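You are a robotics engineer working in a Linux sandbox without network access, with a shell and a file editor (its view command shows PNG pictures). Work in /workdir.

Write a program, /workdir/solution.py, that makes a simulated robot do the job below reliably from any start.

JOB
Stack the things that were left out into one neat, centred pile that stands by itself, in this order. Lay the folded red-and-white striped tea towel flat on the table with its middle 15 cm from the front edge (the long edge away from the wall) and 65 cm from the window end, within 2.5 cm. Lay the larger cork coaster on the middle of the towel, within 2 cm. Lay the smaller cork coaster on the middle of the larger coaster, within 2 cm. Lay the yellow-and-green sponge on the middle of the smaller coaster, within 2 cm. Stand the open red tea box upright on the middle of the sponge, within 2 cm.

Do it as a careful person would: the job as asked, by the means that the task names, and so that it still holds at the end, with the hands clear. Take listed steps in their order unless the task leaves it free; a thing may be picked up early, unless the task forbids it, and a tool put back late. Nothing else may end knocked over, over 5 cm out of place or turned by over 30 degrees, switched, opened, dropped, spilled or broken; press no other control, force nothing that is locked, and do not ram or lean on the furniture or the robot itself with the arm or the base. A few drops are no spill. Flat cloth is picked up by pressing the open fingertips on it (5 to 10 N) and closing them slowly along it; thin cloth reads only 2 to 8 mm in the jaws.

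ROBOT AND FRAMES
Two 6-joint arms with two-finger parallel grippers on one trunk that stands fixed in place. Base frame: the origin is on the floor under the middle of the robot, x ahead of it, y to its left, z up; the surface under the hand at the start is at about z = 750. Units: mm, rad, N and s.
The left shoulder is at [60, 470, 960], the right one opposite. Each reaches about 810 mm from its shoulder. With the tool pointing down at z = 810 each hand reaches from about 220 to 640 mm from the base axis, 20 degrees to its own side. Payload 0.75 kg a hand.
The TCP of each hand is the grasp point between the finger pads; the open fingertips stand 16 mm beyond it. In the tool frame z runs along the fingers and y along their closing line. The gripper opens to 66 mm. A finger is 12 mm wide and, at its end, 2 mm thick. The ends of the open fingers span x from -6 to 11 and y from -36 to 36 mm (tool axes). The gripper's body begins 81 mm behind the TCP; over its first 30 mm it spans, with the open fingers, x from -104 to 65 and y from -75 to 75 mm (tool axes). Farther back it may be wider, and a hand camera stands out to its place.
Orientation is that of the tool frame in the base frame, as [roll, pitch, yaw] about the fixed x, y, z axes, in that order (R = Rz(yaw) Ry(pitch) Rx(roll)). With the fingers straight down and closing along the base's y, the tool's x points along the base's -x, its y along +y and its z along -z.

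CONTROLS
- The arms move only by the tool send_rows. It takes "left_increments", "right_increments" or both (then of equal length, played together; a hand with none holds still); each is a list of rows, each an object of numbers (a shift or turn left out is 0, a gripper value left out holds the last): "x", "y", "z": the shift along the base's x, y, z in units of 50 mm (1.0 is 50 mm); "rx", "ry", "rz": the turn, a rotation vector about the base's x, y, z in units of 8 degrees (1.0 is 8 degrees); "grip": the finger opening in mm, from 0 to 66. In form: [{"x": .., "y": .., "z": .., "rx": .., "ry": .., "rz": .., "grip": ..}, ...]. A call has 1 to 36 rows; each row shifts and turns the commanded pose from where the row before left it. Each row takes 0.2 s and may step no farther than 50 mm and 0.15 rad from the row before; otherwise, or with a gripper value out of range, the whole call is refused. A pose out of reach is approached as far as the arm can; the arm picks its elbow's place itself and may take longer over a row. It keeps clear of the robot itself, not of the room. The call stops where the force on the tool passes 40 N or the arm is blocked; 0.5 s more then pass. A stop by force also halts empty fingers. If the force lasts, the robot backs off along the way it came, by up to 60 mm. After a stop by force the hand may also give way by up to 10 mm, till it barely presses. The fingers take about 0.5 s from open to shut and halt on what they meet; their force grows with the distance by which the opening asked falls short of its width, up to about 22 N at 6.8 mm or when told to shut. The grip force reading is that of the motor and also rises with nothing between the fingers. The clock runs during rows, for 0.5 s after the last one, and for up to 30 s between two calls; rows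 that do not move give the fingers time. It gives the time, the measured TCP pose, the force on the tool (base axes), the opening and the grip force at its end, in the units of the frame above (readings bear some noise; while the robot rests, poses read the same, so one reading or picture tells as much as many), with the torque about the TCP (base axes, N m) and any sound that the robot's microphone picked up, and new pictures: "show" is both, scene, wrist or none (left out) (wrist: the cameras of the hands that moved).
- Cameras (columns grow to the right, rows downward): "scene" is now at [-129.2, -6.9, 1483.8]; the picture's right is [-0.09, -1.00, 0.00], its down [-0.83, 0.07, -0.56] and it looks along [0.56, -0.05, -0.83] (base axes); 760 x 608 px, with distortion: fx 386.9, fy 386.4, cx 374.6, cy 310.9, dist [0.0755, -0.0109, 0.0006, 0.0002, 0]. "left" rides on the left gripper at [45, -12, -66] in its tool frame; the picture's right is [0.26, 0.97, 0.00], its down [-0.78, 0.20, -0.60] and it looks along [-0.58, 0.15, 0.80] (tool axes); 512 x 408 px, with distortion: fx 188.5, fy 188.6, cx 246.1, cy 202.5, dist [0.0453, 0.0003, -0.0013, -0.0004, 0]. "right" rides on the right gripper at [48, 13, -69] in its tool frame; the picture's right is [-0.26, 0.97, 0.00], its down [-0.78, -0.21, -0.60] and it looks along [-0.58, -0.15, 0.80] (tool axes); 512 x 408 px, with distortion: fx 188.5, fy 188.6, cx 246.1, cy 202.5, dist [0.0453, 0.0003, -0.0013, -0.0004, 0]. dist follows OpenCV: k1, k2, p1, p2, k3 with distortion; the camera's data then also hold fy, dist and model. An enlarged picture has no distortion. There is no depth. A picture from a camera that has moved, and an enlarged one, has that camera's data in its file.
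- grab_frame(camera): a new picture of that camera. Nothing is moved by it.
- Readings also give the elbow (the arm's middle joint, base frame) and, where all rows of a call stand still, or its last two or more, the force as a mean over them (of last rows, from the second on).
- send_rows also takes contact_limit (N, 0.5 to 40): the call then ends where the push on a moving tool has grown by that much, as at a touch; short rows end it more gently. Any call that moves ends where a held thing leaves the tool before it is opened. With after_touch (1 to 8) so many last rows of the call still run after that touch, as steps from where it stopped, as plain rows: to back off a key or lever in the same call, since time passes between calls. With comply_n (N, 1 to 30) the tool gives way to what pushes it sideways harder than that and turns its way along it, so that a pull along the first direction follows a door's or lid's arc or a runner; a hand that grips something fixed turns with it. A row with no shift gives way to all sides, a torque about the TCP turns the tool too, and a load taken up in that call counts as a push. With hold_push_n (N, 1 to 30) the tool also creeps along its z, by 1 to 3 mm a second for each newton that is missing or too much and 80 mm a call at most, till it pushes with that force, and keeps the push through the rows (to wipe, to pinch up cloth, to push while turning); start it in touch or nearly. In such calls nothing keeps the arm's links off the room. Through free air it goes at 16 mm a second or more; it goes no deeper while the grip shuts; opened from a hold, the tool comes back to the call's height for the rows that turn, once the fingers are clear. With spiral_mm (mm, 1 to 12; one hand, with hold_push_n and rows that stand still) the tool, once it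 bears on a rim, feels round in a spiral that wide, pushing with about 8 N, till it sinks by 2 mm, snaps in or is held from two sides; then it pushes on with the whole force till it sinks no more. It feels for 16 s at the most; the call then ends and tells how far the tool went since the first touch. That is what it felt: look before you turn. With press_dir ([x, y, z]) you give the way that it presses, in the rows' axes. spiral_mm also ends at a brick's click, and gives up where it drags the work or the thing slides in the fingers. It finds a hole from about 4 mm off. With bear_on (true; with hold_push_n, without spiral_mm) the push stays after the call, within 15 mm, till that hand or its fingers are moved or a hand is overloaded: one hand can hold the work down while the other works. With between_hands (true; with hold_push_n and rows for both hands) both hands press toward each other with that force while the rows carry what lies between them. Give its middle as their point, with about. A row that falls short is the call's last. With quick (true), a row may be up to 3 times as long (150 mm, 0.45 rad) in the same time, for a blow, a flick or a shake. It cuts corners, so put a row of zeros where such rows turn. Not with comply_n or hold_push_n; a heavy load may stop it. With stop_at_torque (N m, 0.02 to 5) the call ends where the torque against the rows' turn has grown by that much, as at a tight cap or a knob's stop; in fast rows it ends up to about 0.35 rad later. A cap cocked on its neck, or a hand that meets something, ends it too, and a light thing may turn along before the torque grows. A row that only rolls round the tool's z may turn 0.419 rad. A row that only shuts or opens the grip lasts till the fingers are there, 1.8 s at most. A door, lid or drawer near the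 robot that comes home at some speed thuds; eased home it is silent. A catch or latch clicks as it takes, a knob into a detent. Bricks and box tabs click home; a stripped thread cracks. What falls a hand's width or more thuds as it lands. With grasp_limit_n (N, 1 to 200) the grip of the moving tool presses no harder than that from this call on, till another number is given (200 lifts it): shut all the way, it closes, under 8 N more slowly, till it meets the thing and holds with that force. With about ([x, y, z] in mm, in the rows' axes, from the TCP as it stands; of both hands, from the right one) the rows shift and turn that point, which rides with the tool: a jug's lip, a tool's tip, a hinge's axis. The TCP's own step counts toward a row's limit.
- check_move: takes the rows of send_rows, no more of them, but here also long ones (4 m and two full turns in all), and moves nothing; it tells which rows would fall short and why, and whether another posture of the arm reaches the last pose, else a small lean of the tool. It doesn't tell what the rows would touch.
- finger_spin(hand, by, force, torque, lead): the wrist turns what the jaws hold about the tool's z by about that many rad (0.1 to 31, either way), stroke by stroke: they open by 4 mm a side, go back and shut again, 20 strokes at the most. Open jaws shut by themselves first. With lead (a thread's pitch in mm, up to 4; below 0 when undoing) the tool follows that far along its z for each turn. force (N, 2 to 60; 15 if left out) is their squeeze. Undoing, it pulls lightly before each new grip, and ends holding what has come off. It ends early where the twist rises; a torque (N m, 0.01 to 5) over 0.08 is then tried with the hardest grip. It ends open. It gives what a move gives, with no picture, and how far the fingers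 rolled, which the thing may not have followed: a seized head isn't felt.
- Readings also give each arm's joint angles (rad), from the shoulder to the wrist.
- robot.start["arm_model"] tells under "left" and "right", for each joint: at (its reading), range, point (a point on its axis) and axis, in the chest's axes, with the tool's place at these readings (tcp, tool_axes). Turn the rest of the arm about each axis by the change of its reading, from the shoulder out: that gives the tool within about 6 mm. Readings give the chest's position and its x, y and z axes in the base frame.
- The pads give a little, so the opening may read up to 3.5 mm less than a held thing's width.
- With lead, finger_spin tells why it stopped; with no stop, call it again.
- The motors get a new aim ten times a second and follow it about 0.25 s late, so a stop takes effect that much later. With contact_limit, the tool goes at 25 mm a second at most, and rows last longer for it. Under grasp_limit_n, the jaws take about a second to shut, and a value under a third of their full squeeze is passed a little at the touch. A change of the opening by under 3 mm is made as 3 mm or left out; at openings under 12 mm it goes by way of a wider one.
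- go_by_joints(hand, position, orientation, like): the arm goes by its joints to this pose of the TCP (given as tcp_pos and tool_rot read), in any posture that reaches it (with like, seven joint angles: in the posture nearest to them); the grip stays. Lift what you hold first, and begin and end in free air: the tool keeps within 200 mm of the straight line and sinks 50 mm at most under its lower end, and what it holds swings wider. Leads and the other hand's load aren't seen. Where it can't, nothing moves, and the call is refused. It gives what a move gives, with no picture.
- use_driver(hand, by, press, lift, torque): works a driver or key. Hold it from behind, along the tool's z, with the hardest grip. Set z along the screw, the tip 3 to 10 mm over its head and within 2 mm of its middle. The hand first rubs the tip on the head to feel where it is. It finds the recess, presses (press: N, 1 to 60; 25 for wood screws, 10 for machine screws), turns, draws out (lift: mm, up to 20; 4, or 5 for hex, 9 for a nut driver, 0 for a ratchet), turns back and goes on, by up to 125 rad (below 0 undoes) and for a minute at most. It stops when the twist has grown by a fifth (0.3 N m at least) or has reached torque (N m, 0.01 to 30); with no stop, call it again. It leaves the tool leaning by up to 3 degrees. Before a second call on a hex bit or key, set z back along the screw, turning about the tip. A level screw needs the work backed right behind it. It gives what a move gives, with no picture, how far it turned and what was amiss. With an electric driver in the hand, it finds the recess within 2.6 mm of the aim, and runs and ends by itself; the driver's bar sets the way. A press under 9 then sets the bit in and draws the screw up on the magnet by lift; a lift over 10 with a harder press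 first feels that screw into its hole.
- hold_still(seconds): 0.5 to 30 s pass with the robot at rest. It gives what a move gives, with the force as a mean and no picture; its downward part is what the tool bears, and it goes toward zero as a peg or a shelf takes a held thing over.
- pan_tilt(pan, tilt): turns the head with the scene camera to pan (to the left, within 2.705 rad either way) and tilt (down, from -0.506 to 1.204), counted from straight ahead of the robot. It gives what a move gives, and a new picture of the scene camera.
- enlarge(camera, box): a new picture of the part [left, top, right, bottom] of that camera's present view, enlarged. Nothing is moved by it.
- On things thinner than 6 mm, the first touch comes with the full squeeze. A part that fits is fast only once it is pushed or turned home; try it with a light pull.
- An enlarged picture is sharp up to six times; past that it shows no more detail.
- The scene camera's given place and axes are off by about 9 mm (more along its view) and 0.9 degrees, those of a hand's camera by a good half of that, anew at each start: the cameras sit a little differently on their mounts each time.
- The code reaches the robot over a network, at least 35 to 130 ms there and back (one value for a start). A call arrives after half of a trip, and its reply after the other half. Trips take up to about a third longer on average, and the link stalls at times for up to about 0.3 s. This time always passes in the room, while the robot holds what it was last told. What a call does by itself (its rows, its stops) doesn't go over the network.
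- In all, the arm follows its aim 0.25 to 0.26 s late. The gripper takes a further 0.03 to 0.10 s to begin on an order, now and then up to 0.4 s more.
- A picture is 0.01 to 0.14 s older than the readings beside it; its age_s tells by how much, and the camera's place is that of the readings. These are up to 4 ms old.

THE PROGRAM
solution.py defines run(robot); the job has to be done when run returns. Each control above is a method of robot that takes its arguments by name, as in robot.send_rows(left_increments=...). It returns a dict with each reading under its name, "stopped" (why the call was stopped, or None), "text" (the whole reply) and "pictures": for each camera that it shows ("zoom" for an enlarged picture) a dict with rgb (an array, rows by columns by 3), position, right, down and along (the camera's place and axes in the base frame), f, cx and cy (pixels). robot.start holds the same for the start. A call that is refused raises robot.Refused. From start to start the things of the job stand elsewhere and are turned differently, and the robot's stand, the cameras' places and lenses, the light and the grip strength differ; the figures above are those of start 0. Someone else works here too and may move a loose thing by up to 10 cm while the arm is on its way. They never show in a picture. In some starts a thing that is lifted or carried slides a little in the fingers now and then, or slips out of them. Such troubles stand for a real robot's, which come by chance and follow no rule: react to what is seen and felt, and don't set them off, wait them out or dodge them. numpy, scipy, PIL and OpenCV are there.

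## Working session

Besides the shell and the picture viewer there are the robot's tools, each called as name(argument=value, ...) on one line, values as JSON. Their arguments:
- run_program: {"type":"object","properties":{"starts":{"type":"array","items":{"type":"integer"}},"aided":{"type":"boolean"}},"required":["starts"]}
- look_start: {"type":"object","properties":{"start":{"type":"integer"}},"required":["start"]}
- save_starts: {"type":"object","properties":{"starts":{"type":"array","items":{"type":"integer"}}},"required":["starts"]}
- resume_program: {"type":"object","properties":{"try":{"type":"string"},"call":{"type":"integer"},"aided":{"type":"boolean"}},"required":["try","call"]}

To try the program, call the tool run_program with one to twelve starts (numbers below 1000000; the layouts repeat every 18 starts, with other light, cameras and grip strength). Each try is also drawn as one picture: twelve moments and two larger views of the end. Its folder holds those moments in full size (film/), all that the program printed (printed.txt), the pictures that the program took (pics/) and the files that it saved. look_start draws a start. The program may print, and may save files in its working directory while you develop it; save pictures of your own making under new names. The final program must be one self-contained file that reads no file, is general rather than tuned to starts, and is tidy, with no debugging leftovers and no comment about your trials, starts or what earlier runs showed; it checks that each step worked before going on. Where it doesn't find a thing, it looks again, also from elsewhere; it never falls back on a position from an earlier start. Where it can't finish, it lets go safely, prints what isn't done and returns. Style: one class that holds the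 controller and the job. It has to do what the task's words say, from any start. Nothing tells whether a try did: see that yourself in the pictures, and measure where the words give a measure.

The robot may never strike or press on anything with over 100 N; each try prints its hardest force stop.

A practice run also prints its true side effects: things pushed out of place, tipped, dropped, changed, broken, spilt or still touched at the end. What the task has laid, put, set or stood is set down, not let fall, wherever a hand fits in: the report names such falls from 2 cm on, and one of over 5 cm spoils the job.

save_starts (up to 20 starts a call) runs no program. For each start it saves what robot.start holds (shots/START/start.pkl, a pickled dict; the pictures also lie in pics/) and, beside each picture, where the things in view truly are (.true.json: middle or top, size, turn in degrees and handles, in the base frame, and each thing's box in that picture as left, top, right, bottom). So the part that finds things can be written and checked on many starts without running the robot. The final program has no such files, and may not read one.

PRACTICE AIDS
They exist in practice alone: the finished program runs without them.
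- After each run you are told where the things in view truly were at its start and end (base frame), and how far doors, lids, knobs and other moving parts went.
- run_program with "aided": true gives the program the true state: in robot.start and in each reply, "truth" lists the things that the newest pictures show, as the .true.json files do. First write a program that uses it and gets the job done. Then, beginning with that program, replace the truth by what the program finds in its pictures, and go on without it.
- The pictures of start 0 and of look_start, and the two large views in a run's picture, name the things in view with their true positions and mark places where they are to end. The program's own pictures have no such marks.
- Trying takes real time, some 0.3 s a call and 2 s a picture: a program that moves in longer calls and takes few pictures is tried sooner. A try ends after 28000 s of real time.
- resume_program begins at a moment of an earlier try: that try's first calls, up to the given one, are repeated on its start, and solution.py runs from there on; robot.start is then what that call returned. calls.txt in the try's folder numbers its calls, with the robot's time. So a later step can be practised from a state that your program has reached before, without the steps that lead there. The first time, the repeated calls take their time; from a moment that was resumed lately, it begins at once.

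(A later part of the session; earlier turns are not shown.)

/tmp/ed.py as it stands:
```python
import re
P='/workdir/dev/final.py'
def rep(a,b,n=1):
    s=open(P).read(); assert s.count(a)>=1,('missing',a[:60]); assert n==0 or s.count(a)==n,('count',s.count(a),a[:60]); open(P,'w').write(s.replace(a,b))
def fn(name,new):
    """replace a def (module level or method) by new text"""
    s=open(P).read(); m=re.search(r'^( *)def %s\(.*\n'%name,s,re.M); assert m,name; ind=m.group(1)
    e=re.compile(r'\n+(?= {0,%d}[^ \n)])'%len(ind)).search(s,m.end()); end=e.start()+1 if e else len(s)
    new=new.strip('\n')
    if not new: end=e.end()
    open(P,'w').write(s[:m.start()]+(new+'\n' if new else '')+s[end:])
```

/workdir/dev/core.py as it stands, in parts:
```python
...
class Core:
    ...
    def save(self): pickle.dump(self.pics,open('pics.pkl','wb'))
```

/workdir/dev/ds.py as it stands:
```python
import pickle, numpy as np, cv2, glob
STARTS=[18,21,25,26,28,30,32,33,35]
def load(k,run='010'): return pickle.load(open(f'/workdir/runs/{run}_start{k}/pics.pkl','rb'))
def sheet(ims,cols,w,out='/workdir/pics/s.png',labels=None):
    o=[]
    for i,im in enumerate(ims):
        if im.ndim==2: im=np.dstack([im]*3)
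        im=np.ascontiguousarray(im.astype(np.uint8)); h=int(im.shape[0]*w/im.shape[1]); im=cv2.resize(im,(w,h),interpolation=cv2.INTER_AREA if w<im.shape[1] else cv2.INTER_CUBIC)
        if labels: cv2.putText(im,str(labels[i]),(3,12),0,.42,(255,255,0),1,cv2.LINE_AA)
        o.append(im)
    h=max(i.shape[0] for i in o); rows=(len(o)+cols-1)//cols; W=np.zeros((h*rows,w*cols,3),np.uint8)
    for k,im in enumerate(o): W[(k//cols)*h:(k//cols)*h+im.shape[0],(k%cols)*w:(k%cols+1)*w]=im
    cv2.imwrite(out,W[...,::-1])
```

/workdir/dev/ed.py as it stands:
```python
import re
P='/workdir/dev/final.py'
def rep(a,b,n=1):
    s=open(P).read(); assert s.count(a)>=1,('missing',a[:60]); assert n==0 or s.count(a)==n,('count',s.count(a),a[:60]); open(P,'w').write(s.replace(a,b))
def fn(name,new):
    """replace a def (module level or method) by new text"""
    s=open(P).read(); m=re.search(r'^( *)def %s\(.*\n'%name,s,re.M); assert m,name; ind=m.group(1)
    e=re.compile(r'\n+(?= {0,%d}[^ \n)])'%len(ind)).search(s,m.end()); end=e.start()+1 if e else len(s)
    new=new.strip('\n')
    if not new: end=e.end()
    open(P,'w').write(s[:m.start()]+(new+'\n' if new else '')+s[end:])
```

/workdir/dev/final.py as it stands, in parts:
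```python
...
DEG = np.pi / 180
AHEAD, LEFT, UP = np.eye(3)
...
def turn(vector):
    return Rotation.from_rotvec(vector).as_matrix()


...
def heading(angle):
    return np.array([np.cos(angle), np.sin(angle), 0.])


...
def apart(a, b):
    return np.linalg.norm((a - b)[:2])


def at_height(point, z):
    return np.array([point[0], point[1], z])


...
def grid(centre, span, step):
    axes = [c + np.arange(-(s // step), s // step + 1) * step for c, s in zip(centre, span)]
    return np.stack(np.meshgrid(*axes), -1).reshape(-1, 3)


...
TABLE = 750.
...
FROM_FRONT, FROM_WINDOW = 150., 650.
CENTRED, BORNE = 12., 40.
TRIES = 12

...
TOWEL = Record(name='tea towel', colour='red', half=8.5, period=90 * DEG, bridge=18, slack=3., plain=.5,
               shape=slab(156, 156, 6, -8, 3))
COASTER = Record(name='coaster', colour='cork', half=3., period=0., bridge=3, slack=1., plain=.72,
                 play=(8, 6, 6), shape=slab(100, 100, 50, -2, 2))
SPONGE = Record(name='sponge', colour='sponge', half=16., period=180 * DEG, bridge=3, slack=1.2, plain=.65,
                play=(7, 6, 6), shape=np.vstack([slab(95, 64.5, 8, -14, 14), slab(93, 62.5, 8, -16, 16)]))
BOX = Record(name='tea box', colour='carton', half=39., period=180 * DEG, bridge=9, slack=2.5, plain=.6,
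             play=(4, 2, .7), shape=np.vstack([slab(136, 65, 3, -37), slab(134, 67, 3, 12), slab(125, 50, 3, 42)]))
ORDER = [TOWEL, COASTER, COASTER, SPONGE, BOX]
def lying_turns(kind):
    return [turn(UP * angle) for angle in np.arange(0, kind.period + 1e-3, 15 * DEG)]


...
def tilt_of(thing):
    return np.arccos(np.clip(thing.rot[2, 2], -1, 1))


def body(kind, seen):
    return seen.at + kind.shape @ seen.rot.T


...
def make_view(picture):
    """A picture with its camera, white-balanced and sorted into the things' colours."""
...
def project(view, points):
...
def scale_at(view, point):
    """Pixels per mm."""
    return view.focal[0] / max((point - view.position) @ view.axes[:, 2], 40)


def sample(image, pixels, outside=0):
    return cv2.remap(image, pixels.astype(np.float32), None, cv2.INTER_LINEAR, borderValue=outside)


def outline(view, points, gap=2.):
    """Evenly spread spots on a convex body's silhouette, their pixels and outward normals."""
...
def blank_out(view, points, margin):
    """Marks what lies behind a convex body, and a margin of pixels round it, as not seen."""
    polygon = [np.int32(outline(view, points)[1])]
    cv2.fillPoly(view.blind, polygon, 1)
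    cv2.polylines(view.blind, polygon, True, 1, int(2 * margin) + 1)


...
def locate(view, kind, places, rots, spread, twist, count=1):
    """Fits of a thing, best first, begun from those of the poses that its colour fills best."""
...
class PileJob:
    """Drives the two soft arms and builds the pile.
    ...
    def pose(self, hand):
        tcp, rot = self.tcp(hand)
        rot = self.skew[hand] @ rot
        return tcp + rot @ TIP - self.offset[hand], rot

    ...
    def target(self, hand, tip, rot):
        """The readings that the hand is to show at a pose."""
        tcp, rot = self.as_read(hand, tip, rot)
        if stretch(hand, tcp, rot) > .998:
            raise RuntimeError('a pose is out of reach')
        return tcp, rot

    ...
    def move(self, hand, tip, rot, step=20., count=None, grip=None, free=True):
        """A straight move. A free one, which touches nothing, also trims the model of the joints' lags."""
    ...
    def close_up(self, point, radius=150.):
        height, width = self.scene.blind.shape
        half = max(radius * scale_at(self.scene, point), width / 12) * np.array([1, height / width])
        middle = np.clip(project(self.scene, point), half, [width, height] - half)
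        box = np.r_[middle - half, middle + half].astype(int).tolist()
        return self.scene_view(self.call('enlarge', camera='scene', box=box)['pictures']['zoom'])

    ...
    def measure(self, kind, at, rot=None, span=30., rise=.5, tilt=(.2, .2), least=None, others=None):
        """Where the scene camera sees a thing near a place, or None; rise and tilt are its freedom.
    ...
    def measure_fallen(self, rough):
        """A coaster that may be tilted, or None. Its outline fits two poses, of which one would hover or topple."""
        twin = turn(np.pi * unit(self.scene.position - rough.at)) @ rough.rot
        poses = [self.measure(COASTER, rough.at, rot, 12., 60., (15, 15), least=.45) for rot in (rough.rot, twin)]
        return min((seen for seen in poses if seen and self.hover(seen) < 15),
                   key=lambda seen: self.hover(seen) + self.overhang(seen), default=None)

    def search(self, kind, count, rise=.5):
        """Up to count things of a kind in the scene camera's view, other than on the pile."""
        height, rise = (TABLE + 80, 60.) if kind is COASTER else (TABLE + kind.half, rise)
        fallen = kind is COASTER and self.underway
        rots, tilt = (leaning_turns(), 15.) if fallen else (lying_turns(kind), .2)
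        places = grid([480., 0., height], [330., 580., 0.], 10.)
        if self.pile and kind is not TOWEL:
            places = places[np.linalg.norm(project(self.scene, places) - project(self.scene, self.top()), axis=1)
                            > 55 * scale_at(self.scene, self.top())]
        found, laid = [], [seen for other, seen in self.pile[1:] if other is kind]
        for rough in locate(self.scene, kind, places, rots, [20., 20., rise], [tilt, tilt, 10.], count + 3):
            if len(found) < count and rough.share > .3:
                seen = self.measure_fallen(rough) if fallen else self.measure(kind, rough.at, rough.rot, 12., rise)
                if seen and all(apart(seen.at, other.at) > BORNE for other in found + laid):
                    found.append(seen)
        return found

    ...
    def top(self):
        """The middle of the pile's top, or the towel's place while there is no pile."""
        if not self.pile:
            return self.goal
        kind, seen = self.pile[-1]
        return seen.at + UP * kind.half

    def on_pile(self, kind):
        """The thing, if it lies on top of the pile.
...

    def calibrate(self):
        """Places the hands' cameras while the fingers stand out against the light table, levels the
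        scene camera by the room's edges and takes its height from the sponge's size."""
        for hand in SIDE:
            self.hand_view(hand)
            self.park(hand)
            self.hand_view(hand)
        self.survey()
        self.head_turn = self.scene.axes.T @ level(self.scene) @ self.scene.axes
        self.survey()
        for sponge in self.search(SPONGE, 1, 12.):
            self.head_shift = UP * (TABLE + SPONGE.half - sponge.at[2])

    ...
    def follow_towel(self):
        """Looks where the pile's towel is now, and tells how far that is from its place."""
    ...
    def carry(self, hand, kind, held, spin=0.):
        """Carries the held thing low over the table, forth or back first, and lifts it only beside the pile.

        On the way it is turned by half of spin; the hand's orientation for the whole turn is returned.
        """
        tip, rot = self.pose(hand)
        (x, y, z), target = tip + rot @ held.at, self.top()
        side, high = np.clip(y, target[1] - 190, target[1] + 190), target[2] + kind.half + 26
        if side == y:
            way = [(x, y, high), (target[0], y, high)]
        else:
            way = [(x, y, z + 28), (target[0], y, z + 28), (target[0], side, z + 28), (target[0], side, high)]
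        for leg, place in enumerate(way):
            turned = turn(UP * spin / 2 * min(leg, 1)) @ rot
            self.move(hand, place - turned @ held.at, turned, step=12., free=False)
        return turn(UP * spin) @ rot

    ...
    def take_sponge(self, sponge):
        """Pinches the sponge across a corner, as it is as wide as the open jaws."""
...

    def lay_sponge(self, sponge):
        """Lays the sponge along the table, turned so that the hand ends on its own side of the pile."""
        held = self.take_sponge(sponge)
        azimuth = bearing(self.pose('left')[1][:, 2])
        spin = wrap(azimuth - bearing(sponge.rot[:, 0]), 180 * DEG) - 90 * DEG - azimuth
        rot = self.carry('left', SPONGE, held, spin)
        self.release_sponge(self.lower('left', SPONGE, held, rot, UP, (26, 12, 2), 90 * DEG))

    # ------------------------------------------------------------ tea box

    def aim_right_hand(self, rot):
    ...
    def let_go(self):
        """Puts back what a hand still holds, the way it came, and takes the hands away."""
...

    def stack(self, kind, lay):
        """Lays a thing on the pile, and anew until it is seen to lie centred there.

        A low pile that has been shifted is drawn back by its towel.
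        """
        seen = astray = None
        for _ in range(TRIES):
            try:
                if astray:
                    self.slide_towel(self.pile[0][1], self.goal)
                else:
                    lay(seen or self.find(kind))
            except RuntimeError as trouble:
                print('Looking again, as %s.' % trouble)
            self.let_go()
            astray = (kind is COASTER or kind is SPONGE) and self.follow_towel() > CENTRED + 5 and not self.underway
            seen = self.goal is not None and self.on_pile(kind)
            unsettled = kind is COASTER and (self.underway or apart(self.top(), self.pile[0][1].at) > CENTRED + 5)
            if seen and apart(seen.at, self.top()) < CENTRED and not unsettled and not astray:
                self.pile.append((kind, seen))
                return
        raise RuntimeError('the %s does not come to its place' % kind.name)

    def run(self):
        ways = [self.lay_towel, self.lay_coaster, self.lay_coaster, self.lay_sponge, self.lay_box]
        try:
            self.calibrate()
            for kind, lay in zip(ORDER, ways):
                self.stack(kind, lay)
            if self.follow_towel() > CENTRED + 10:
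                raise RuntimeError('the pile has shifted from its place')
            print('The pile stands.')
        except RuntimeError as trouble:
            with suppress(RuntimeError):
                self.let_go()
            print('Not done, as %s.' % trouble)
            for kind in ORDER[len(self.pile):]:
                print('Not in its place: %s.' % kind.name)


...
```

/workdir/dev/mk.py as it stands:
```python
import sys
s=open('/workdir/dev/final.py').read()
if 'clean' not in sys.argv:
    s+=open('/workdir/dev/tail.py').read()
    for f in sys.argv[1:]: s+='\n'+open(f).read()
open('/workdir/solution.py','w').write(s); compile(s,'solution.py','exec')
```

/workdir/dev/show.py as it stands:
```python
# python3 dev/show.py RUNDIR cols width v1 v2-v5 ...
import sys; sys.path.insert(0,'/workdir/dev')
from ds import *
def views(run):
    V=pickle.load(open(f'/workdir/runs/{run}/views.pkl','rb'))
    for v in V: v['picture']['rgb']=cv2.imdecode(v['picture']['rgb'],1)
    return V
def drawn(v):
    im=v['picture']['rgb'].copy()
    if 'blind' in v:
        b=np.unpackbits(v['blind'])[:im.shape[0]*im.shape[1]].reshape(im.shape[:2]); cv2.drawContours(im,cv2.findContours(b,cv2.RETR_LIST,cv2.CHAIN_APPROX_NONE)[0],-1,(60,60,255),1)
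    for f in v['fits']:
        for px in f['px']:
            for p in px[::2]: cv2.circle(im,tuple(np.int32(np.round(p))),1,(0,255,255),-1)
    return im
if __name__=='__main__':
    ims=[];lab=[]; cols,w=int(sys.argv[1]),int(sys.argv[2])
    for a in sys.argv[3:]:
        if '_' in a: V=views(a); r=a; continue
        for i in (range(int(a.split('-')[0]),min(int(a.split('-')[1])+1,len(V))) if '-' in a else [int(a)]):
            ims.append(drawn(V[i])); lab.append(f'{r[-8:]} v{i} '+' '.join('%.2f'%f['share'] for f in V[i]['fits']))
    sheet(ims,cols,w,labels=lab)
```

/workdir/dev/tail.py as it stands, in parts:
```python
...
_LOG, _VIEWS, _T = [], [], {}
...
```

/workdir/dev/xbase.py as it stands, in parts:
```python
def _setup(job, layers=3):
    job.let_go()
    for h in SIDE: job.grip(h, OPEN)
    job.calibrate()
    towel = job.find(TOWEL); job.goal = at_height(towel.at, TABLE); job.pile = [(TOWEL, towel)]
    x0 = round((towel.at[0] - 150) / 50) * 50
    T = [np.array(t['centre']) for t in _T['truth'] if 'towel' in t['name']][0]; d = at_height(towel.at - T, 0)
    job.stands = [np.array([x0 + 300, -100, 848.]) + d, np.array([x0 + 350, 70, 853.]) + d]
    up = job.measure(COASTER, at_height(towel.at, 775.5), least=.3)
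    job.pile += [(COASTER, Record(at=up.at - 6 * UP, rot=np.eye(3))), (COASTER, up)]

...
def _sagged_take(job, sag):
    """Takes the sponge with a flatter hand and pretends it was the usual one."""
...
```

```bash
cd /workdir; cat > /tmp/ev.py <<'E'
import sys,pickle,glob; sys.path.insert(0,'/workdir/dev')
from final import *
np.set_printoptions(precision=1,suppress=True)
from PIL import Image, ImageDraw
ims=[]
def meas(view,at,rot,rise,tilt,span=44.):
    rots=[turn(UP*a*DEG)@rot for a in (0,-10,10)]
    f=locate(view,SPONGE,grid(at,[span,span,0],4.),rots,[20.,20.,rise],[*tilt,10.]); return f[0] if f else None
for f in sorted(glob.glob('runs/07[0-2]*/sag.pkl')):
    for d in pickle.load(open(f,'rb')):
        T=[t['centre'] for t in d['truth'] if 'sponge' in t['name']][0]; tip,rot,held,v=d['tip'],d['rot'],d['held'],d['scene']
        print(f[5:-8],'sag',d['sag'],'sq',d['squeeze'],'true',T,'exp',tip+rot@held.at)
        im=Image.fromarray(v.raw); dr=ImageDraw.Draw(im)
        for sag,col in ((0,'red'),(20,'cyan'),(40,'yellow')):
            r=turn(sag*DEG*rot[:,1])@rot
            s=meas(v,tip+r@held.at,r@held.rot,7,(6,6))
            if s is None: print('   ',sag,None); continue
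            print('   ',sag,'exp z %.0f'%(tip+r@held.at)[2],s.at,'tilt %.0f low %.0f sup %.2f sh %.2f'%(tilt_of(s)/DEG,body(SPONGE,s)[:,2].min()-d['top'][2],s.support,s.share))
            for p in outline(v,body(SPONGE,s))[1]: dr.point(tuple(p),fill=col); dr.point(tuple(p+[1,0]),fill=col)
        ims.append(im.crop((190,150,600,460)))
S=Image.new('RGB',(410*4,310*((len(ims)+3)//4)))
for k,i in enumerate(ims): S.paste(i,(k%4*410,k//4*310))
S.save('pics/s.png')
E
python3 /tmp/ev.py
```

```text
070_start101 sag 0 sq 4.1 true [352.0, 197.0, 829.0] exp [357.1 200.6 831.1]
    0 exp z 831 [356.3 197.7 830.7] tilt 4 low 32 sup 0.84 sh 0.52
    20 exp z 820 [358.7 198.4 827.6] tilt 5 low 28 sup 0.86 sh 0.53
    40 exp z 808 [360.9 198.9 824.8] tilt 7 low 24 sup 0.85 sh 0.52
070_start101 sag 14 sq 3.0 true [349.0, 198.0, 808.0] exp [353.  204.2 820.1]
    0 exp z 820 [348.5 197.5 815.5] tilt 18 low 6 sup 0.82 sh 0.54
    20 exp z 809 [352.6 198.6 809.7] tilt 18 low -0 sup 0.82 sh 0.54
    40 exp z 797 [356.4 199.7 804.3] tilt 19 low -6 sup 0.83 sh 0.55
070_start101 sag 20 sq 1.6 true [349.0, 200.0, 795.0] exp [353.4 205.  821. ]
    0 exp z 821 [373.9 176.7 822.6] tilt 1 low 27 sup 0.00 sh 0.00
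    20 exp z 809 [346.7 198.5 804.1] tilt 43 low -20 sup 0.95 sh 0.65
    40 exp z 798 [351.5 200.2 796.8] tilt 43 low -27 sup 0.96 sh 0.66
070_start101 sag 25 sq 1.5 true [349.0, 196.0, 796.0] exp [354.9 203.2 822.7]
    0 exp z 823 [343.7 193.7 809.4] tilt 44 low -15 sup 0.95 sh 0.68
    20 exp z 811 [346.8 194.9 804.8] tilt 45 low -20 sup 0.96 sh 0.69
    40 exp z 800 [349.  195.7 801.5] tilt 44 low -23 sup 0.96 sh 0.69
071_start98 sag 0 sq 2.7 true [390.0, 247.0, 825.0] exp [396.  236.9 826.5]
    0 exp z 826 [394.5 236.6 826.6] tilt 6 low 27 sup 0.82 sh 0.40
    20 exp z 815 [401.7 238.9 818.2] tilt 7 low 18 sup 0.76 sh 0.37
    40 exp z 804 [435. 244. 805.] tilt 37 low -18 sup 0.79 sh 0.38
071_start98 sag 14 sq 3.5 true [394.0, 247.0, 814.0] exp [394.9 236.7 819. ]
    0 exp z 819 [395.5 235.5 817.8] tilt 13 low 12 sup 0.84 sh 0.42
    20 exp z 808 [401.6 237.7 810.2] tilt 13 low 4 sup 0.84 sh 0.42
    40 exp z 797 [411.9 240.4 800.1] tilt 36 low -19 sup 0.76 sh 0.38
071_start98 sag 20 sq 2.8 true [393.0, 246.0, 804.0] exp [395.6 236.1 820. ]
    0 exp z 820 [370.7 238.  819.1] tilt 13 low 13 sup 0.41 sh 0.29
    20 exp z 809 [395.2 235.9 807. ] tilt 34 low -14 sup 0.89 sh 0.50
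    40 exp z 798 [402.  238.5 797.9] tilt 34 low -23 sup 0.89 sh 0.50
071_start98 sag 25 sq 2.3 true [394.0, 244.0, 802.0] exp [396.8 235.7 820.1]
    0 exp z 820 [372.6 233.3 819.3] tilt 18 low 14 sup 0.58 sh 0.36
    20 exp z 809 [395.2 233.2 807.6] tilt 36 low -15 sup 0.92 sh 0.51
    40 exp z 798 [402.  235.7 798.4] tilt 36 low -24 sup 0.91 sh 0.51
072_start96 sag 0 sq 3.2 true [398.0, 246.0, 824.0] exp [394.5 250.4 821.8]
    0 exp z 822 [399.2 250.8 822.6] tilt 4 low 24 sup 0.83 sh 0.39
    20 exp z 812 [405.1 252.9 815.7] tilt 5 low 17 sup 0.78 sh 0.37
    40 exp z 802 [411.9 256.4 804.3] tilt 35 low -15 sup 0.78 sh 0.38
```

View /workdir/pics/s.png

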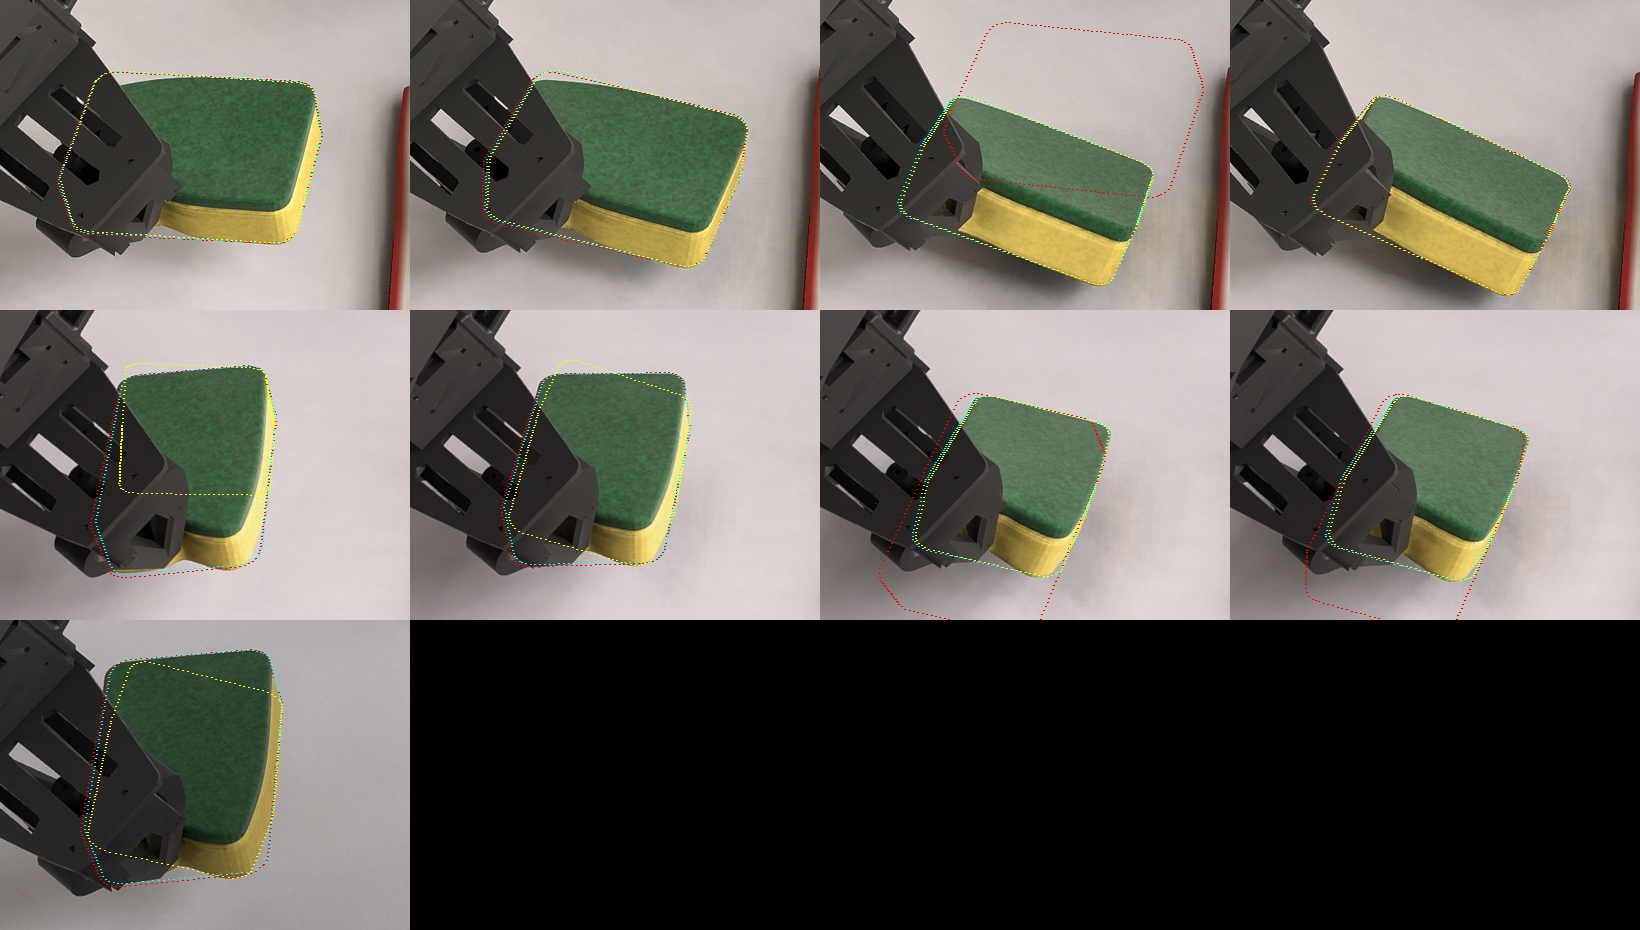

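```bash
cd /workdir; cat > /tmp/ev2.py <<'E'
import sys,pickle,glob,re; sys.path.insert(0,'/workdir/dev')
from final import *
np.set_printoptions(precision=1,suppress=True)
def rec(m): return Record(at=np.array(m[2].split(),float),rot=turn(UP*float(m[3])*DEG))
def stray(view,pile):
    at=pile[1][1].at
    for kind,seen in pile: blank_out(view,body(kind,seen),CENTRED*scale_at(view,at))
    px=project(view,grid(at,[90,90,0],2.))[None]
    cork=cv2.morphologyEx(view.colours['cork'].astype(np.float32),cv2.MORPH_OPEN,np.ones((5,5)))
    return 4*np.sum(sample(cork*(1-view.blind),px)),4*np.sum(sample((view.colours['cork']*(1-view.blind)).astype(np.float32),px))
for f in sorted(glob.glob('runs/0[2-5]*/log.txt'))[-60:]:
    L=open(f).read()
    if '== lay_box' not in L or not glob.glob(f[:-7]+'views.pkl'): continue
    P=r' v(\d+) measure %s exp \[.*?\] <\[(.*?)\] yaw (\S+) '
    a=L.split('== lay_sponge')[0]; b=L.split('== lay_box')[0]
    C=[m for m in re.finditer(P%'coaster',a) if 770<float(m[2].split()[2])<780]
    S=[m for m in re.finditer(P%'sponge',b)]; B=[m for m in re.finditer(P%'tea box',L)]
    if not (C and S and B): continue
    V=pickle.load(open(f[:-7]+'views.pkl','rb'))
    up=rec(C[-1]); pile=[(COASTER,Record(at=up.at-6*UP,rot=up.rot)),(COASTER,up),(SPONGE,rec(S[-1]))]
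    out=[]
    for m,p in ((S[-1],pile),(B[-1],pile+[(BOX,rec(B[-1]))])):
        v=V[int(m[1])]; view=make_view(dict(v['picture'],rgb=cv2.imdecode(v['picture']['rgb'],1))); view.position,view.axes=v['cam']
        out.append('%4.0f %4.0f'%stray(view,p))
    print(f[5:-8],*out,end=' | ')
E
python3 /tmp/ev2.py; cat runs/067_start101/pics/181_zoom.json | head -c 600; grep head runs/068_start101/log.txt
```

```text
028_start70    0    0    0    0 | 029_start69    0    0    0    0 | 029_start71    0    0    0    0 | 029_start72    0    0    0    0 | 029_start73    0    0    0    0 | 029_start81    0    0    0    0 | 030_start74    0    0    0    0 | 030_start76    0    0    0    0 | 030_start82    0    0    0    0 | 049_start77    0    0    0    0 | 049_start78    0    0    0    0 | 049_start79   14   26    0    0 | 049_start80    0    0    0    0 | 049_start83    0    0    0    0 | 049_start84    0    3    0    0 | 054_start85    0    2    0    1 | 054_start86    0    4    0    2 | 054_start88    0    0    0    0 | 054_start89    0    0    0    0 | 054_start90    0    0    0    0 | 057_start100    0    0    0    0 | 057_start91    0    0    0    0 | 057_start92    0    0    0    0 | 057_start93    0    0    0    0 | 057_start94    0    0    0    0 | 057_start99    0    0    0    0 | {"position": [-120.9, -8.6, 1494.1], "right": [-0.0998, -0.995, 0.0], "down": [-0.7485, 0.0751, -0.6589], "along": [0.6556, -0.0658, -0.7523], "f": 1858.3, "cx": 652.8, "cy": 35.6, "age_s": 0.116}head [10.9 5.7 2.9] [0. 0. 2.]
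```

```bash
cd /workdir; cat > /tmp/ev3.py <<'E'
import sys,pickle,glob,re,json; sys.path.insert(0,'/workdir/dev')
exec(open('/tmp/ev2.py').read().split("for f in sorted")[0])
from PIL import Image
for f in ['runs/057_start91/log.txt','runs/054_start86/log.txt','runs/049_start79/log.txt']:
    L=open(f).read()
    P=r' v(\d+) measure %s exp \[.*?\] <\[(.*?)\] yaw (\S+) '
    a=L.split('== lay_sponge')[0]; b=L.split('== lay_box')[0]
    C=[m for m in re.finditer(P%'coaster',a) if 770<float(m[2].split()[2])<780]; S=[m for m in re.finditer(P%'sponge',b)]
    V=pickle.load(open(f[:-7]+'views.pkl','rb')); v=V[int(S[-1][1])]
    for d in (15,20,25):
        out=[]
        for ang in range(0,360,45):
            up=rec(C[-1]); up.at=up.at-d*heading(ang*DEG); pile=[(COASTER,Record(at=up.at-6*UP,rot=up.rot)),(COASTER,up),(SPONGE,rec(S[-1]))]
            view=make_view(dict(v['picture'],rgb=cv2.imdecode(v['picture']['rgb'],1))); view.position,view.axes=v['cam']
            out.append('%4.0f'%stray(view,pile)[1])
        print(f[5:-8],d,*out)
for n in ('160','181','183','185','187','189'):
    p=json.load(open(f'runs/067_start101/pics/{n}_zoom.json')); p['rgb']=np.array(Image.open(f'runs/067_start101/pics/{n}_zoom.png').convert('RGB'))
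    view=make_view(p); view.axes=view.axes@turn(np.array([1.09,.57,.29])*DEG); view.position=view.position+[0,0,2]
    at=np.array([355,150 if n!='160' else 50,766.])
    for rise,tilt in ((.5,(.2,.2)),(10,(8,8))):
        s=locate(view,SPONGE,grid(at,[40,40,0],4.),lying_turns(SPONGE),[20,20,rise],[*tilt,10.])
        print(n,s and '%s tilt %.1f n %s sup %.2f sh %.2f'%(s[0].at,tilt_of(s[0])/DEG,s[0].rot[:,2]*100,s[0].support,s[0].share))
E
python3 /tmp/ev3.py
```

```text
057_start91 15    0    0   22  121  105    1    0    0
057_start91 20    0    0   94  283  432  120    0    0
057_start91 25    0    0  165  474  676  287   22    0
054_start86 15    1    7   40  229  362  169    0    0
054_start86 20    4    3  108  424  694  422   63    0
054_start86 25    1    4  213  619  961  651  146    0
049_start79 15   25  170  145  250  155   36    0    0
049_start79 20   24  187  268  408  465  212   23    0
049_start79 25   26  181  327  540  664  406   73    0
160 [366.7  44.5 766.2] tilt 0.0 n [ -0.1   0.  100. ] sup 0.71 sh 0.71
160 [360.5  43.8 775.7] tilt 11.9 n [-0.1 20.6 97.9] sup 1.00 sh 1.00
181 [375.  173.4 766.2] tilt 0.1 n [ -0.1   0.1 100. ] sup 0.66 sh 0.66
181 [368.4 171.1 776.3] tilt 11.8 n [ 2.5 20.2 97.9] sup 1.00 sh 1.00
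183 [375.  173.3 766.2] tilt 0.1 n [ -0.1   0.1 100. ] sup 0.64 sh 0.64
183 [368.3 171.1 776.4] tilt 11.8 n [ 2.6 20.4 97.9] sup 0.99 sh 0.99
185 [375.  173.3 766.2] tilt 0.1 n [ -0.1   0.1 100. ] sup 0.64 sh 0.64
185 [368.3 171.1 776.4] tilt 11.8 n [ 2.7 20.3 97.9] sup 0.99 sh 0.99
187 [375.5 174.  766.2] tilt 0.1 n [ -0.1   0.1 100. ] sup 0.64 sh 0.64
187 [368.6 171.9 776.7] tilt 11.8 n [ 2.8 20.2 97.9] sup 0.99 sh 0.99
189 [374.6 173.1 766.2] tilt 0.1 n [ -0.1   0.1 100. ] sup 0.65 sh 0.65
189 [368.  170.6 775.8] tilt 12.0 n [ 2.3 20.7 97.8] sup 0.99 sh 0.99
```

```bash
cd /workdir/dev; cat > /tmp/e.py <<'E'
from ed import *
rep("CENTRED, BORNE = 12., 40.\n", "CENTRED, BORNE, NEAR, BESIDE = 12., 40., 150., 190.\n")
rep("""                seen = self.measure_fallen(rough) if fallen else self.measure(kind, rough.at, rough.rot, 12., rise)
""", """                on_edge = kind is SPONGE and self.pile and apart(rough.at, self.top()) < NEAR
                freedom = (10., (8, 8)) if on_edge else (rise,)
                seen = self.measure_fallen(rough) if fallen else self.measure(kind, rough.at, rough.rot, 12., *freedom)
""")
rep('''        """Up to count things of a kind in the scene camera's view, other than on the pile."""''',
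    '''        """Up to count things of a kind in the scene camera's view, other than on the pile; some may lie on its edge."""''')
rep("""    def calibrate(self):""", '''    def coasters_stay(self):
        """Whether no cork shows beside the places where the pile's coasters were laid."""
        at = self.pile[2][1].at
        view = self.close_up(at)
        for kind, seen in self.pile[1:]:
            blank_out(view, body(kind, seen), (CENTRED if kind is COASTER else 3 * kind.slack) * scale_at(view, at))
        cork = view.colours['cork'] * (1 - view.blind)
        return sample(cork, project(view, grid(at, [90, 90, 0], 1.))[None].reshape(181, 181, 2)).sum() < 250

    def calibrate(self):'''.replace("[None].reshape", ".reshape"))
rep("""        (x, y, z), target = tip + rot @ held.at, self.top()
        side, high = np.clip(y, target[1] - 190, target[1] + 190), target[2] + kind.half + 26
        if side == y:
            way = [(x, y, high), (target[0], y, high)]
        else:
            way = [(x, y, z + 28), (target[0], y, z + 28), (target[0], side, z + 28), (target[0], side, high)]
        for leg, place in enumerate(way):
            turned = turn(UP * spin / 2 * min(leg, 1)) @ rot
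            self.move(hand, place - turned @ held.at, turned, step=12., free=False)
""", """        x, y, z = tip + rot @ held.at - self.top()
        lane, side = np.copysign([max(abs(y), BESIDE), BESIDE], y)
        low, high = z + 28, kind.half + 26
        way = [(x, y, low), (0, lane, low), (0, side, low), (0, side, high)]
        for leg, place in enumerate(way if np.hypot(x, y) > NEAR else [(x, y, high)]):
            turned = turn(UP * spin / 2 * min(leg, 1)) @ rot
            self.move(hand, self.top() + place - turned @ held.at, turned, step=12., free=False)
""")
rep("""    def lay_sponge(self, sponge):""", '''    def sponge_hangs(self, held):
        """Whether the sponge has sagged about the fingers' closing line so far that it would brush the pile."""
        tip, rot = self.pose('left')
        poses = [self.measure(SPONGE, tip + sagged @ held.at, sagged @ held.rot, 44., 7., (6, 6), least=.25)
                 for sagged in (rot, rot @ turn(20 * DEG * LEFT))]
        return any(poses) and tilt_of(max(filter(None, poses), key=lambda seen: seen.share)) > 14 * DEG

    def put_sponge_aside(self, held):
        """Lays the held sponge on the table beside the pile."""
        tip, rot = self.pose('left')
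        middle = tip + rot @ held.at
        lifted, beside = at_height(middle, self.top()[2] + SPONGE.half + 26), self.top() + BESIDE * LEFT
        way = [at_height(beside, TABLE + SPONGE.half), at_height(beside, lifted[2]), lifted]
        self.trail = [(place - rot @ held.at, rot) for place in way]
        self.let_go()

    def lay_sponge(self, sponge):''')
rep("""        rot = self.carry('left', SPONGE, held, spin)
""", """        rot = self.carry('left', SPONGE, held, spin)
        if self.sponge_hangs(held):
            self.put_sponge_aside(held)
            raise RuntimeError('the sponge has sagged in the fingers')
""")
rep("""    def stack(self, kind, lay):
        \"\"\"Lays a thing on the pile, and anew until it is seen to lie centred there.
""", """    def stack(self, kind, lay, seen=None):
        \"\"\"Lays a thing on the pile, and anew until it is seen to lie centred there.
""")
rep("        seen = astray = None\n", "        astray = False\n")
rep("""    def run(self):
        ways = [self.lay_towel, self.lay_coaster, self.lay_coaster, self.lay_sponge, self.lay_box]
        try:
            self.calibrate()
            for kind, lay in zip(ORDER, ways):
                self.stack(kind, lay)
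            if self.follow_towel() > CENTRED + 10:
                raise RuntimeError('the pile has shifted from its place')
""", """    def stack_middle(self):
        \"\"\"Stacks the second coaster and the sponge; the sponge comes off again if the coaster shifts under it.\"\"\"
        for attempt in range(3):
            self.stack(COASTER, self.lay_coaster, attempt and self.on_pile(COASTER))
            self.stack(SPONGE, self.lay_sponge)
            if self.coasters_stay():
                return
            print('Taking the sponge off, as a coaster has shifted under it.')
            sponge, self.pile = self.pile[3][1], self.pile[:2]
            self.put_sponge_aside(self.take_sponge(sponge))
        raise RuntimeError('the coasters do not stay under the sponge')

    def run(self):
        try:
            self.calibrate()
            self.stack(TOWEL, self.lay_towel)
            self.stack(COASTER, self.lay_coaster)
            self.stack_middle()
            self.stack(BOX, self.lay_box)
            if self.follow_towel() > CENTRED + 10 or not self.coasters_stay():
                raise RuntimeError('the pile has shifted')
""")
E
PYTHONPATH=. python3 /tmp/e.py; awk 'length>120{print FILENAME": "FNR}' final.py; grep -n "def coasters_stay" -A9 final.py; grep -n "def search" -A3 final.py
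```

```text
760:    def coasters_stay(self):
761-        """Whether no cork shows beside the places where the pile's coasters were laid."""
762-        at = self.pile[2][1].at
763-        view = self.close_up(at)
764-        for kind, seen in self.pile[1:]:
765-            blank_out(view, body(kind, seen), (CENTRED if kind is COASTER else 3 * kind.slack) * scale_at(view, at))
766-        cork = view.colours['cork'] * (1 - view.blind)
767-        return sample(cork, project(view, grid(at, [90, 90, 0], 1.)).reshape(181, 181, 2)).sum() < 250
768-
769-    def calibrate(self):
695:    def search(self, kind, count, rise=.5):
696-        """Up to count things of a kind in the scene camera's view, other than on the pile; some may lie on its edge."""
697-        height, rise = (TABLE + 80, 60.) if kind is COASTER else (TABLE + kind.half, rise)
698-        fallen = kind is COASTER and self.underway
```

```bash
cd /workdir/dev; cat > /tmp/e.py <<'E'
from ed import *
rep("""                on_edge = kind is SPONGE and self.pile and apart(rough.at, self.top()) < NEAR
                freedom = (10., (8, 8)) if on_edge else (rise,)
                seen = self.measure_fallen(rough) if fallen else self.measure(kind, rough.at, rough.rot, 12., *freedom)
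""", """                seen = self.measure_fallen(rough) if fallen else self.measure_lying(kind, rough, rise)
""")
rep('''other than on the pile; some may lie on its edge."""''', '''other than on the pile."""''')
rep("""    def search(self, kind, count, rise=.5):""", '''    def measure_lying(self, kind, rough, rise=.5):
        """A thing that lies flat, or None. Near the pile, the sponge may also rest on its edge."""
        on_edge = kind is SPONGE and self.pile and apart(rough.at, self.top()) < NEAR
        return self.measure(kind, rough.at, rough.rot, 12., *((15., (8, 8)) if on_edge else (rise,)))

    def search(self, kind, count, rise=.5):''')
rep("""        held = self.take_sponge(sponge)
        azimuth""", """        sponge = self.measure_lying(SPONGE, sponge) or sponge
        held = self.take_sponge(sponge)
        azimuth""")
E
PYTHONPATH=. python3 /tmp/e.py; awk 'length>120{print FILENAME": "FNR}' final.py
cat > x12.py <<'E'
def EXPERIMENT(job):
    """First take sags (forced), later ones are normal; then on to the end."""
    _setup(job)
    _sagged_take(job, 20); forced, n = job.take_sponge, [0]
    def take(s):
        n[0] += 1
        return forced(s) if n[0] == 1 else PileJob.take_sponge(job, s)
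    job.take_sponge = take
    job.stack(SPONGE, job.lay_sponge); print('stay', job.coasters_stay())
    job.stack(BOX, job.lay_box); print('stay', job.coasters_stay(), job.follow_towel())
E
cd ..; python3 dev/mk.py dev/xbase.py dev/x12.py
```

```text
(no output)
```

resume_program(try="067_start101", call=101, aided=true)

```text
start 101: the program ran to its end; ended at 275 s after 107 calls; force stops 0; side effects: none; picture: runs/073_start101/film.png
truly, at the start (base frame, mm): folded tea towel middle [283.0, 327.0, 758.0], turned 88.0 degrees; table top [580.0, 150.0, 750.0], turned -90.0 degrees; coaster middle [500.0, -100.0, 848.0], turned -90.0 degrees; coaster middle [550.0, 70.0, 853.0], turned -90.0 degrees; sponge middle [599.0, 202.0, 766.0]; tea box middle [312.0, -275.0, 789.0], turned -90.0 degrees; mug middle [510.0, -82.0, 797.0], turned 90.0 degrees; blue ice cream ball middle [563.0, -220.0, 779.0], turned -10.0 degrees; green ice cream ball middle [581.0, -188.0, 779.0], turned -50.0 degrees; blue ice cream ball middle [580.0, -208.0, 767.0], turned 110.0 degrees; green ice cream ball middle [578.0, -233.0, 767.0], turned 150.0 degrees; milk jug middle [568.0, 70.0, 800.0], turned 0.0 degrees; small bowl middle [600.0, -220.0, 773.0], turned -90.0 degrees; green ice cream ball middle [618.0, -188.0, 779.0], turned -90.0 degrees; green ice cream ball middle [600.0, -220.0, 767.0], turned -90.0 degrees; green ice cream ball middle [599.0, -245.0, 767.0], turned -50.0 degrees
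truly, at the end (base frame, mm): folded tea towel middle [355.0, 47.0, 758.0], turned 89.0 degrees; table top [580.0, 150.0, 750.0], turned -90.0 degrees; coaster middle [353.0, 50.0, 769.0], turned -74.0 degrees; coaster middle [359.0, 46.0, 775.0], turned -90.0 degrees; sponge middle [351.0, 49.0, 794.0]; tea box middle [354.0, 51.0, 849.0], turned -92.0 degrees; mug middle [520.0, 445.0, 797.0], turned 110.0 degrees; paper straw middle [523.0, 631.0, 858.0], turned -84.0 degrees; tall glass middle [540.0, 550.0, 825.0], turned -90.0 degrees; paper straw middle [535.0, 635.0, 858.0], turned -50.0 degrees; cocoa biscuit middle [555.0, -459.0, 761.0], turned -90.0 degrees; paper straw middle [550.0, 657.0, 858.0], turned -14.0 degrees; cocoa biscuit middle [555.0, -511.0, 761.0], turned -86.0 degrees; paper straw middle [548.0, 671.0, 858.0], turned 15.0 degrees; paper straw middle [542.0, 682.0, 858.0], turned 48.0 degrees; pint glass middle [520.0, 661.0, 825.0], turned -90.0 degrees
truly, parts that move: syrup pump slides from 0 (shut) to 13 (open) mm: -0 at the start, -0 to -0 on the way, -0 at the end
Looking again, as the sponge has sagged in the fingers.
stay True
stay True 0.7844371609786922
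```

resume_program(try="067_start98", call=83, aided=true)

```text
start 98: the program ran to its end; ended at 124 s after 12 calls; force stops 0; side effects: none; picture: runs/074_start98/film.png
truly, at the start (base frame, mm): folded tea towel middle [312.0, 232.0, 758.0], turned -93.0 degrees; table top [630.0, 150.0, 750.0], turned -90.0 degrees; coaster middle [550.0, -100.0, 848.0], turned -90.0 degrees; coaster middle [600.0, 70.0, 853.0], turned -90.0 degrees; sponge middle [468.0, 344.0, 766.0]; tea box middle [299.0, -278.0, 789.0], turned -90.0 degrees; mug middle [560.0, -82.0, 797.0], turned 90.0 degrees; milk jug middle [618.0, 70.0, 800.0], turned 0.0 degrees
truly, at the end (base frame, mm): folded tea towel middle [400.0, 53.0, 758.0], turned -92.0 degrees; table top [630.0, 150.0, 750.0], turned -90.0 degrees; coaster middle [395.0, 57.0, 770.0], turned -76.0 degrees; coaster middle [402.0, 53.0, 776.0], turned -92.0 degrees; sponge middle [468.0, 344.0, 766.0]; tea box middle [299.0, -278.0, 789.0], turned -90.0 degrees; mug middle [570.0, 445.0, 797.0], turned 110.0 degrees; paper straw middle [573.0, 631.0, 858.0], turned -84.0 degrees; tall glass middle [590.0, 550.0, 825.0], turned -90.0 degrees; paper straw middle [585.0, 635.0, 858.0], turned -50.0 degrees; cocoa biscuit middle [605.0, -459.0, 761.0], turned -90.0 degrees; paper straw middle [598.0, 671.0, 858.0], turned 15.0 degrees; pint glass middle [570.0, 661.0, 825.0], turned -90.0 degrees; paper straw middle [592.0, 682.0, 858.0], turned 48.0 degrees; cocoa biscuit middle [605.0, -511.0, 761.0], turned -86.0 degrees; side plate middle [625.0, -485.0, 760.0], turned -90.0 degrees
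se PileJob.run)(job)
         ~~~~~~~~~~~~~~~~~~~~~~~~~~~~~~~~~~~~~~~~~~~~~~~~~~~~~~~~~~^^^^^
  File "solution.py", line 1394, in EXPERIMENT
    _setup(job)
    ~~~~~~^^^^^
  File "solution.py", line 1364, in _setup
    job.pile += [(COASTER, Record(at=up.at - 6 * UP, rot=np.eye(3))), (COASTER, up)]
                                     ^^^^^
AttributeError: 'NoneType' object has no attribute 'at'
```

```bash
cd /workdir; python3 - <<'E'
s=open('dev/xbase.py').read()
s=s.replace("""    up = job.measure(COASTER, at_height(towel.at, 775.5), least=.3)
""","""    C = sorted((np.array(t['centre'], float) for t in _T['truth'] if 'coaster' in t['name']), key=lambda c: apart(c, T))
    up = Record(at=at_height(C[0] + d, 775.5), rot=np.eye(3))
""")
open('dev/xbase.py','w').write(s)
E
cat > dev/x13.py <<'E'
def EXPERIMENT(job):
    """Resumed with the sponge on a damaged pile."""
    _setup(job)
    S = [np.array(t['centre'], float) for t in _T['truth'] if 'sponge' in t['name']][0]
    job.pile.append((SPONGE, job.measure(SPONGE, at_height(S, 794.5), least=.3)))
    stack, n = job.stack, [0]
    def skip(*a):
        n[0] += 1
        if n[0] > 2: stack(*a)
    job.stack = skip
    job.stack_middle()
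    job.stack(BOX, job.lay_box); print('stay', job.coasters_stay(), job.follow_towel())
E
python3 dev/mk.py dev/xbase.py dev/x13.py
```

```text
(no output)
```

resume_program(try="067_start101", call=197, aided=true)

```text
start 101: the program ran to its end; ended at 270 s after 13 calls; force stops 0; side effects: sponge was let fall 3 cm into its place; picture: runs/075_start101/film.png
truly, at the start (base frame, mm): folded tea towel middle [283.0, 327.0, 758.0], turned 88.0 degrees; table top [580.0, 150.0, 750.0], turned -90.0 degrees; coaster middle [500.0, -100.0, 848.0], turned -90.0 degrees; coaster middle [550.0, 70.0, 853.0], turned -90.0 degrees; sponge middle [599.0, 202.0, 766.0]; tea box middle [312.0, -275.0, 789.0], turned -90.0 degrees; mug middle [510.0, -82.0, 797.0], turned 90.0 degrees; blue ice cream ball middle [563.0, -220.0, 779.0], turned -10.0 degrees; green ice cream ball middle [581.0, -188.0, 779.0], turned -50.0 degrees; blue ice cream ball middle [580.0, -208.0, 767.0], turned 110.0 degrees; green ice cream ball middle [578.0, -233.0, 767.0], turned 150.0 degrees; milk jug middle [568.0, 70.0, 800.0], turned 0.0 degrees; small bowl middle [600.0, -220.0, 773.0], turned -90.0 degrees; green ice cream ball middle [618.0, -188.0, 779.0], turned -90.0 degrees; green ice cream ball middle [600.0, -220.0, 767.0], turned -90.0 degrees; green ice cream ball middle [599.0, -245.0, 767.0], turned -50.0 degrees
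truly, at the end (base frame, mm): folded tea towel middle [352.0, 58.0, 758.0], turned 81.0 degrees; table top [580.0, 150.0, 750.0], turned -90.0 degrees; coaster middle [352.0, 69.0, 770.0], turned -81.0 degrees; coaster middle [338.0, 67.0, 776.0], turned -116.0 degrees; sponge middle [361.0, 49.0, 795.0]; tea box middle [312.0, -275.0, 789.0], turned -90.0 degrees; mug middle [520.0, 445.0, 797.0], turned 110.0 degrees; paper straw middle [523.0, 631.0, 858.0], turned -84.0 degrees; tall glass middle [540.0, 550.0, 825.0], turned -90.0 degrees; paper straw middle [535.0, 635.0, 858.0], turned -50.0 degrees; paper straw middle [495.0, 680.0, 858.0], turned 145.0 degrees; paper straw middle [547.0, 648.0, 858.0], turned -26.0 degrees; paper straw middle [550.0, 657.0, 858.0], turned -14.0 degrees; cocoa biscuit middle [555.0, -459.0, 761.0], turned -90.0 degrees; paper straw middle [548.0, 671.0, 858.0], turned 15.0 degrees; cocoa biscuit middle [555.0, -511.0, 761.0], turned -86.0 degrees
truly, parts that move: syrup pump slides from 0 (shut) to 13 (open) mm: -0 at the start, -0 to -0 on the way, -0 at the end
coasters_stay():
       ~~~~~~~~~~~~~~~~~~^^
  File "solution.py", line 768, in coasters_stay
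    blank_out(view, body(kind, seen), (CENTRED if kind is COASTER else 3 * kind.slack) * scale_at(view, at))
                    ~~~~^^^^^^^^^^^^
  File "solution.py", line 210, in body
    return seen.at + kind.shape @ seen.rot.T
           ^^^^^^^
AttributeError: 'NoneType' object has no attribute 'at'
```

```bash
cd /workdir; grep -v "^  File\|^    " runs/075_start101/log.txt | cut -c1-200 | tail -12; python3 dev/show.py 2 700 075_start101 9 10
```

```text
 File "solution.py", line 1261, in stack_middle
 if self.coasters_stay():
 ~~~~~~~~~~~~~~~~~~^^
 File "solution.py", line 768, in coasters_stay
 blank_out(view, body(kind, seen), (CENTRED if kind is COASTER else 3 * kind.slack) * scale_at(view, at))
 ~~~~^^^^^^^^^^^^
 File "solution.py", line 210, in body
 return seen.at + kind.shape @ seen.rot.T
 ^^^^^^^
AttributeError: 'NoneType' object has no attribute 'at'

t 269.4
```

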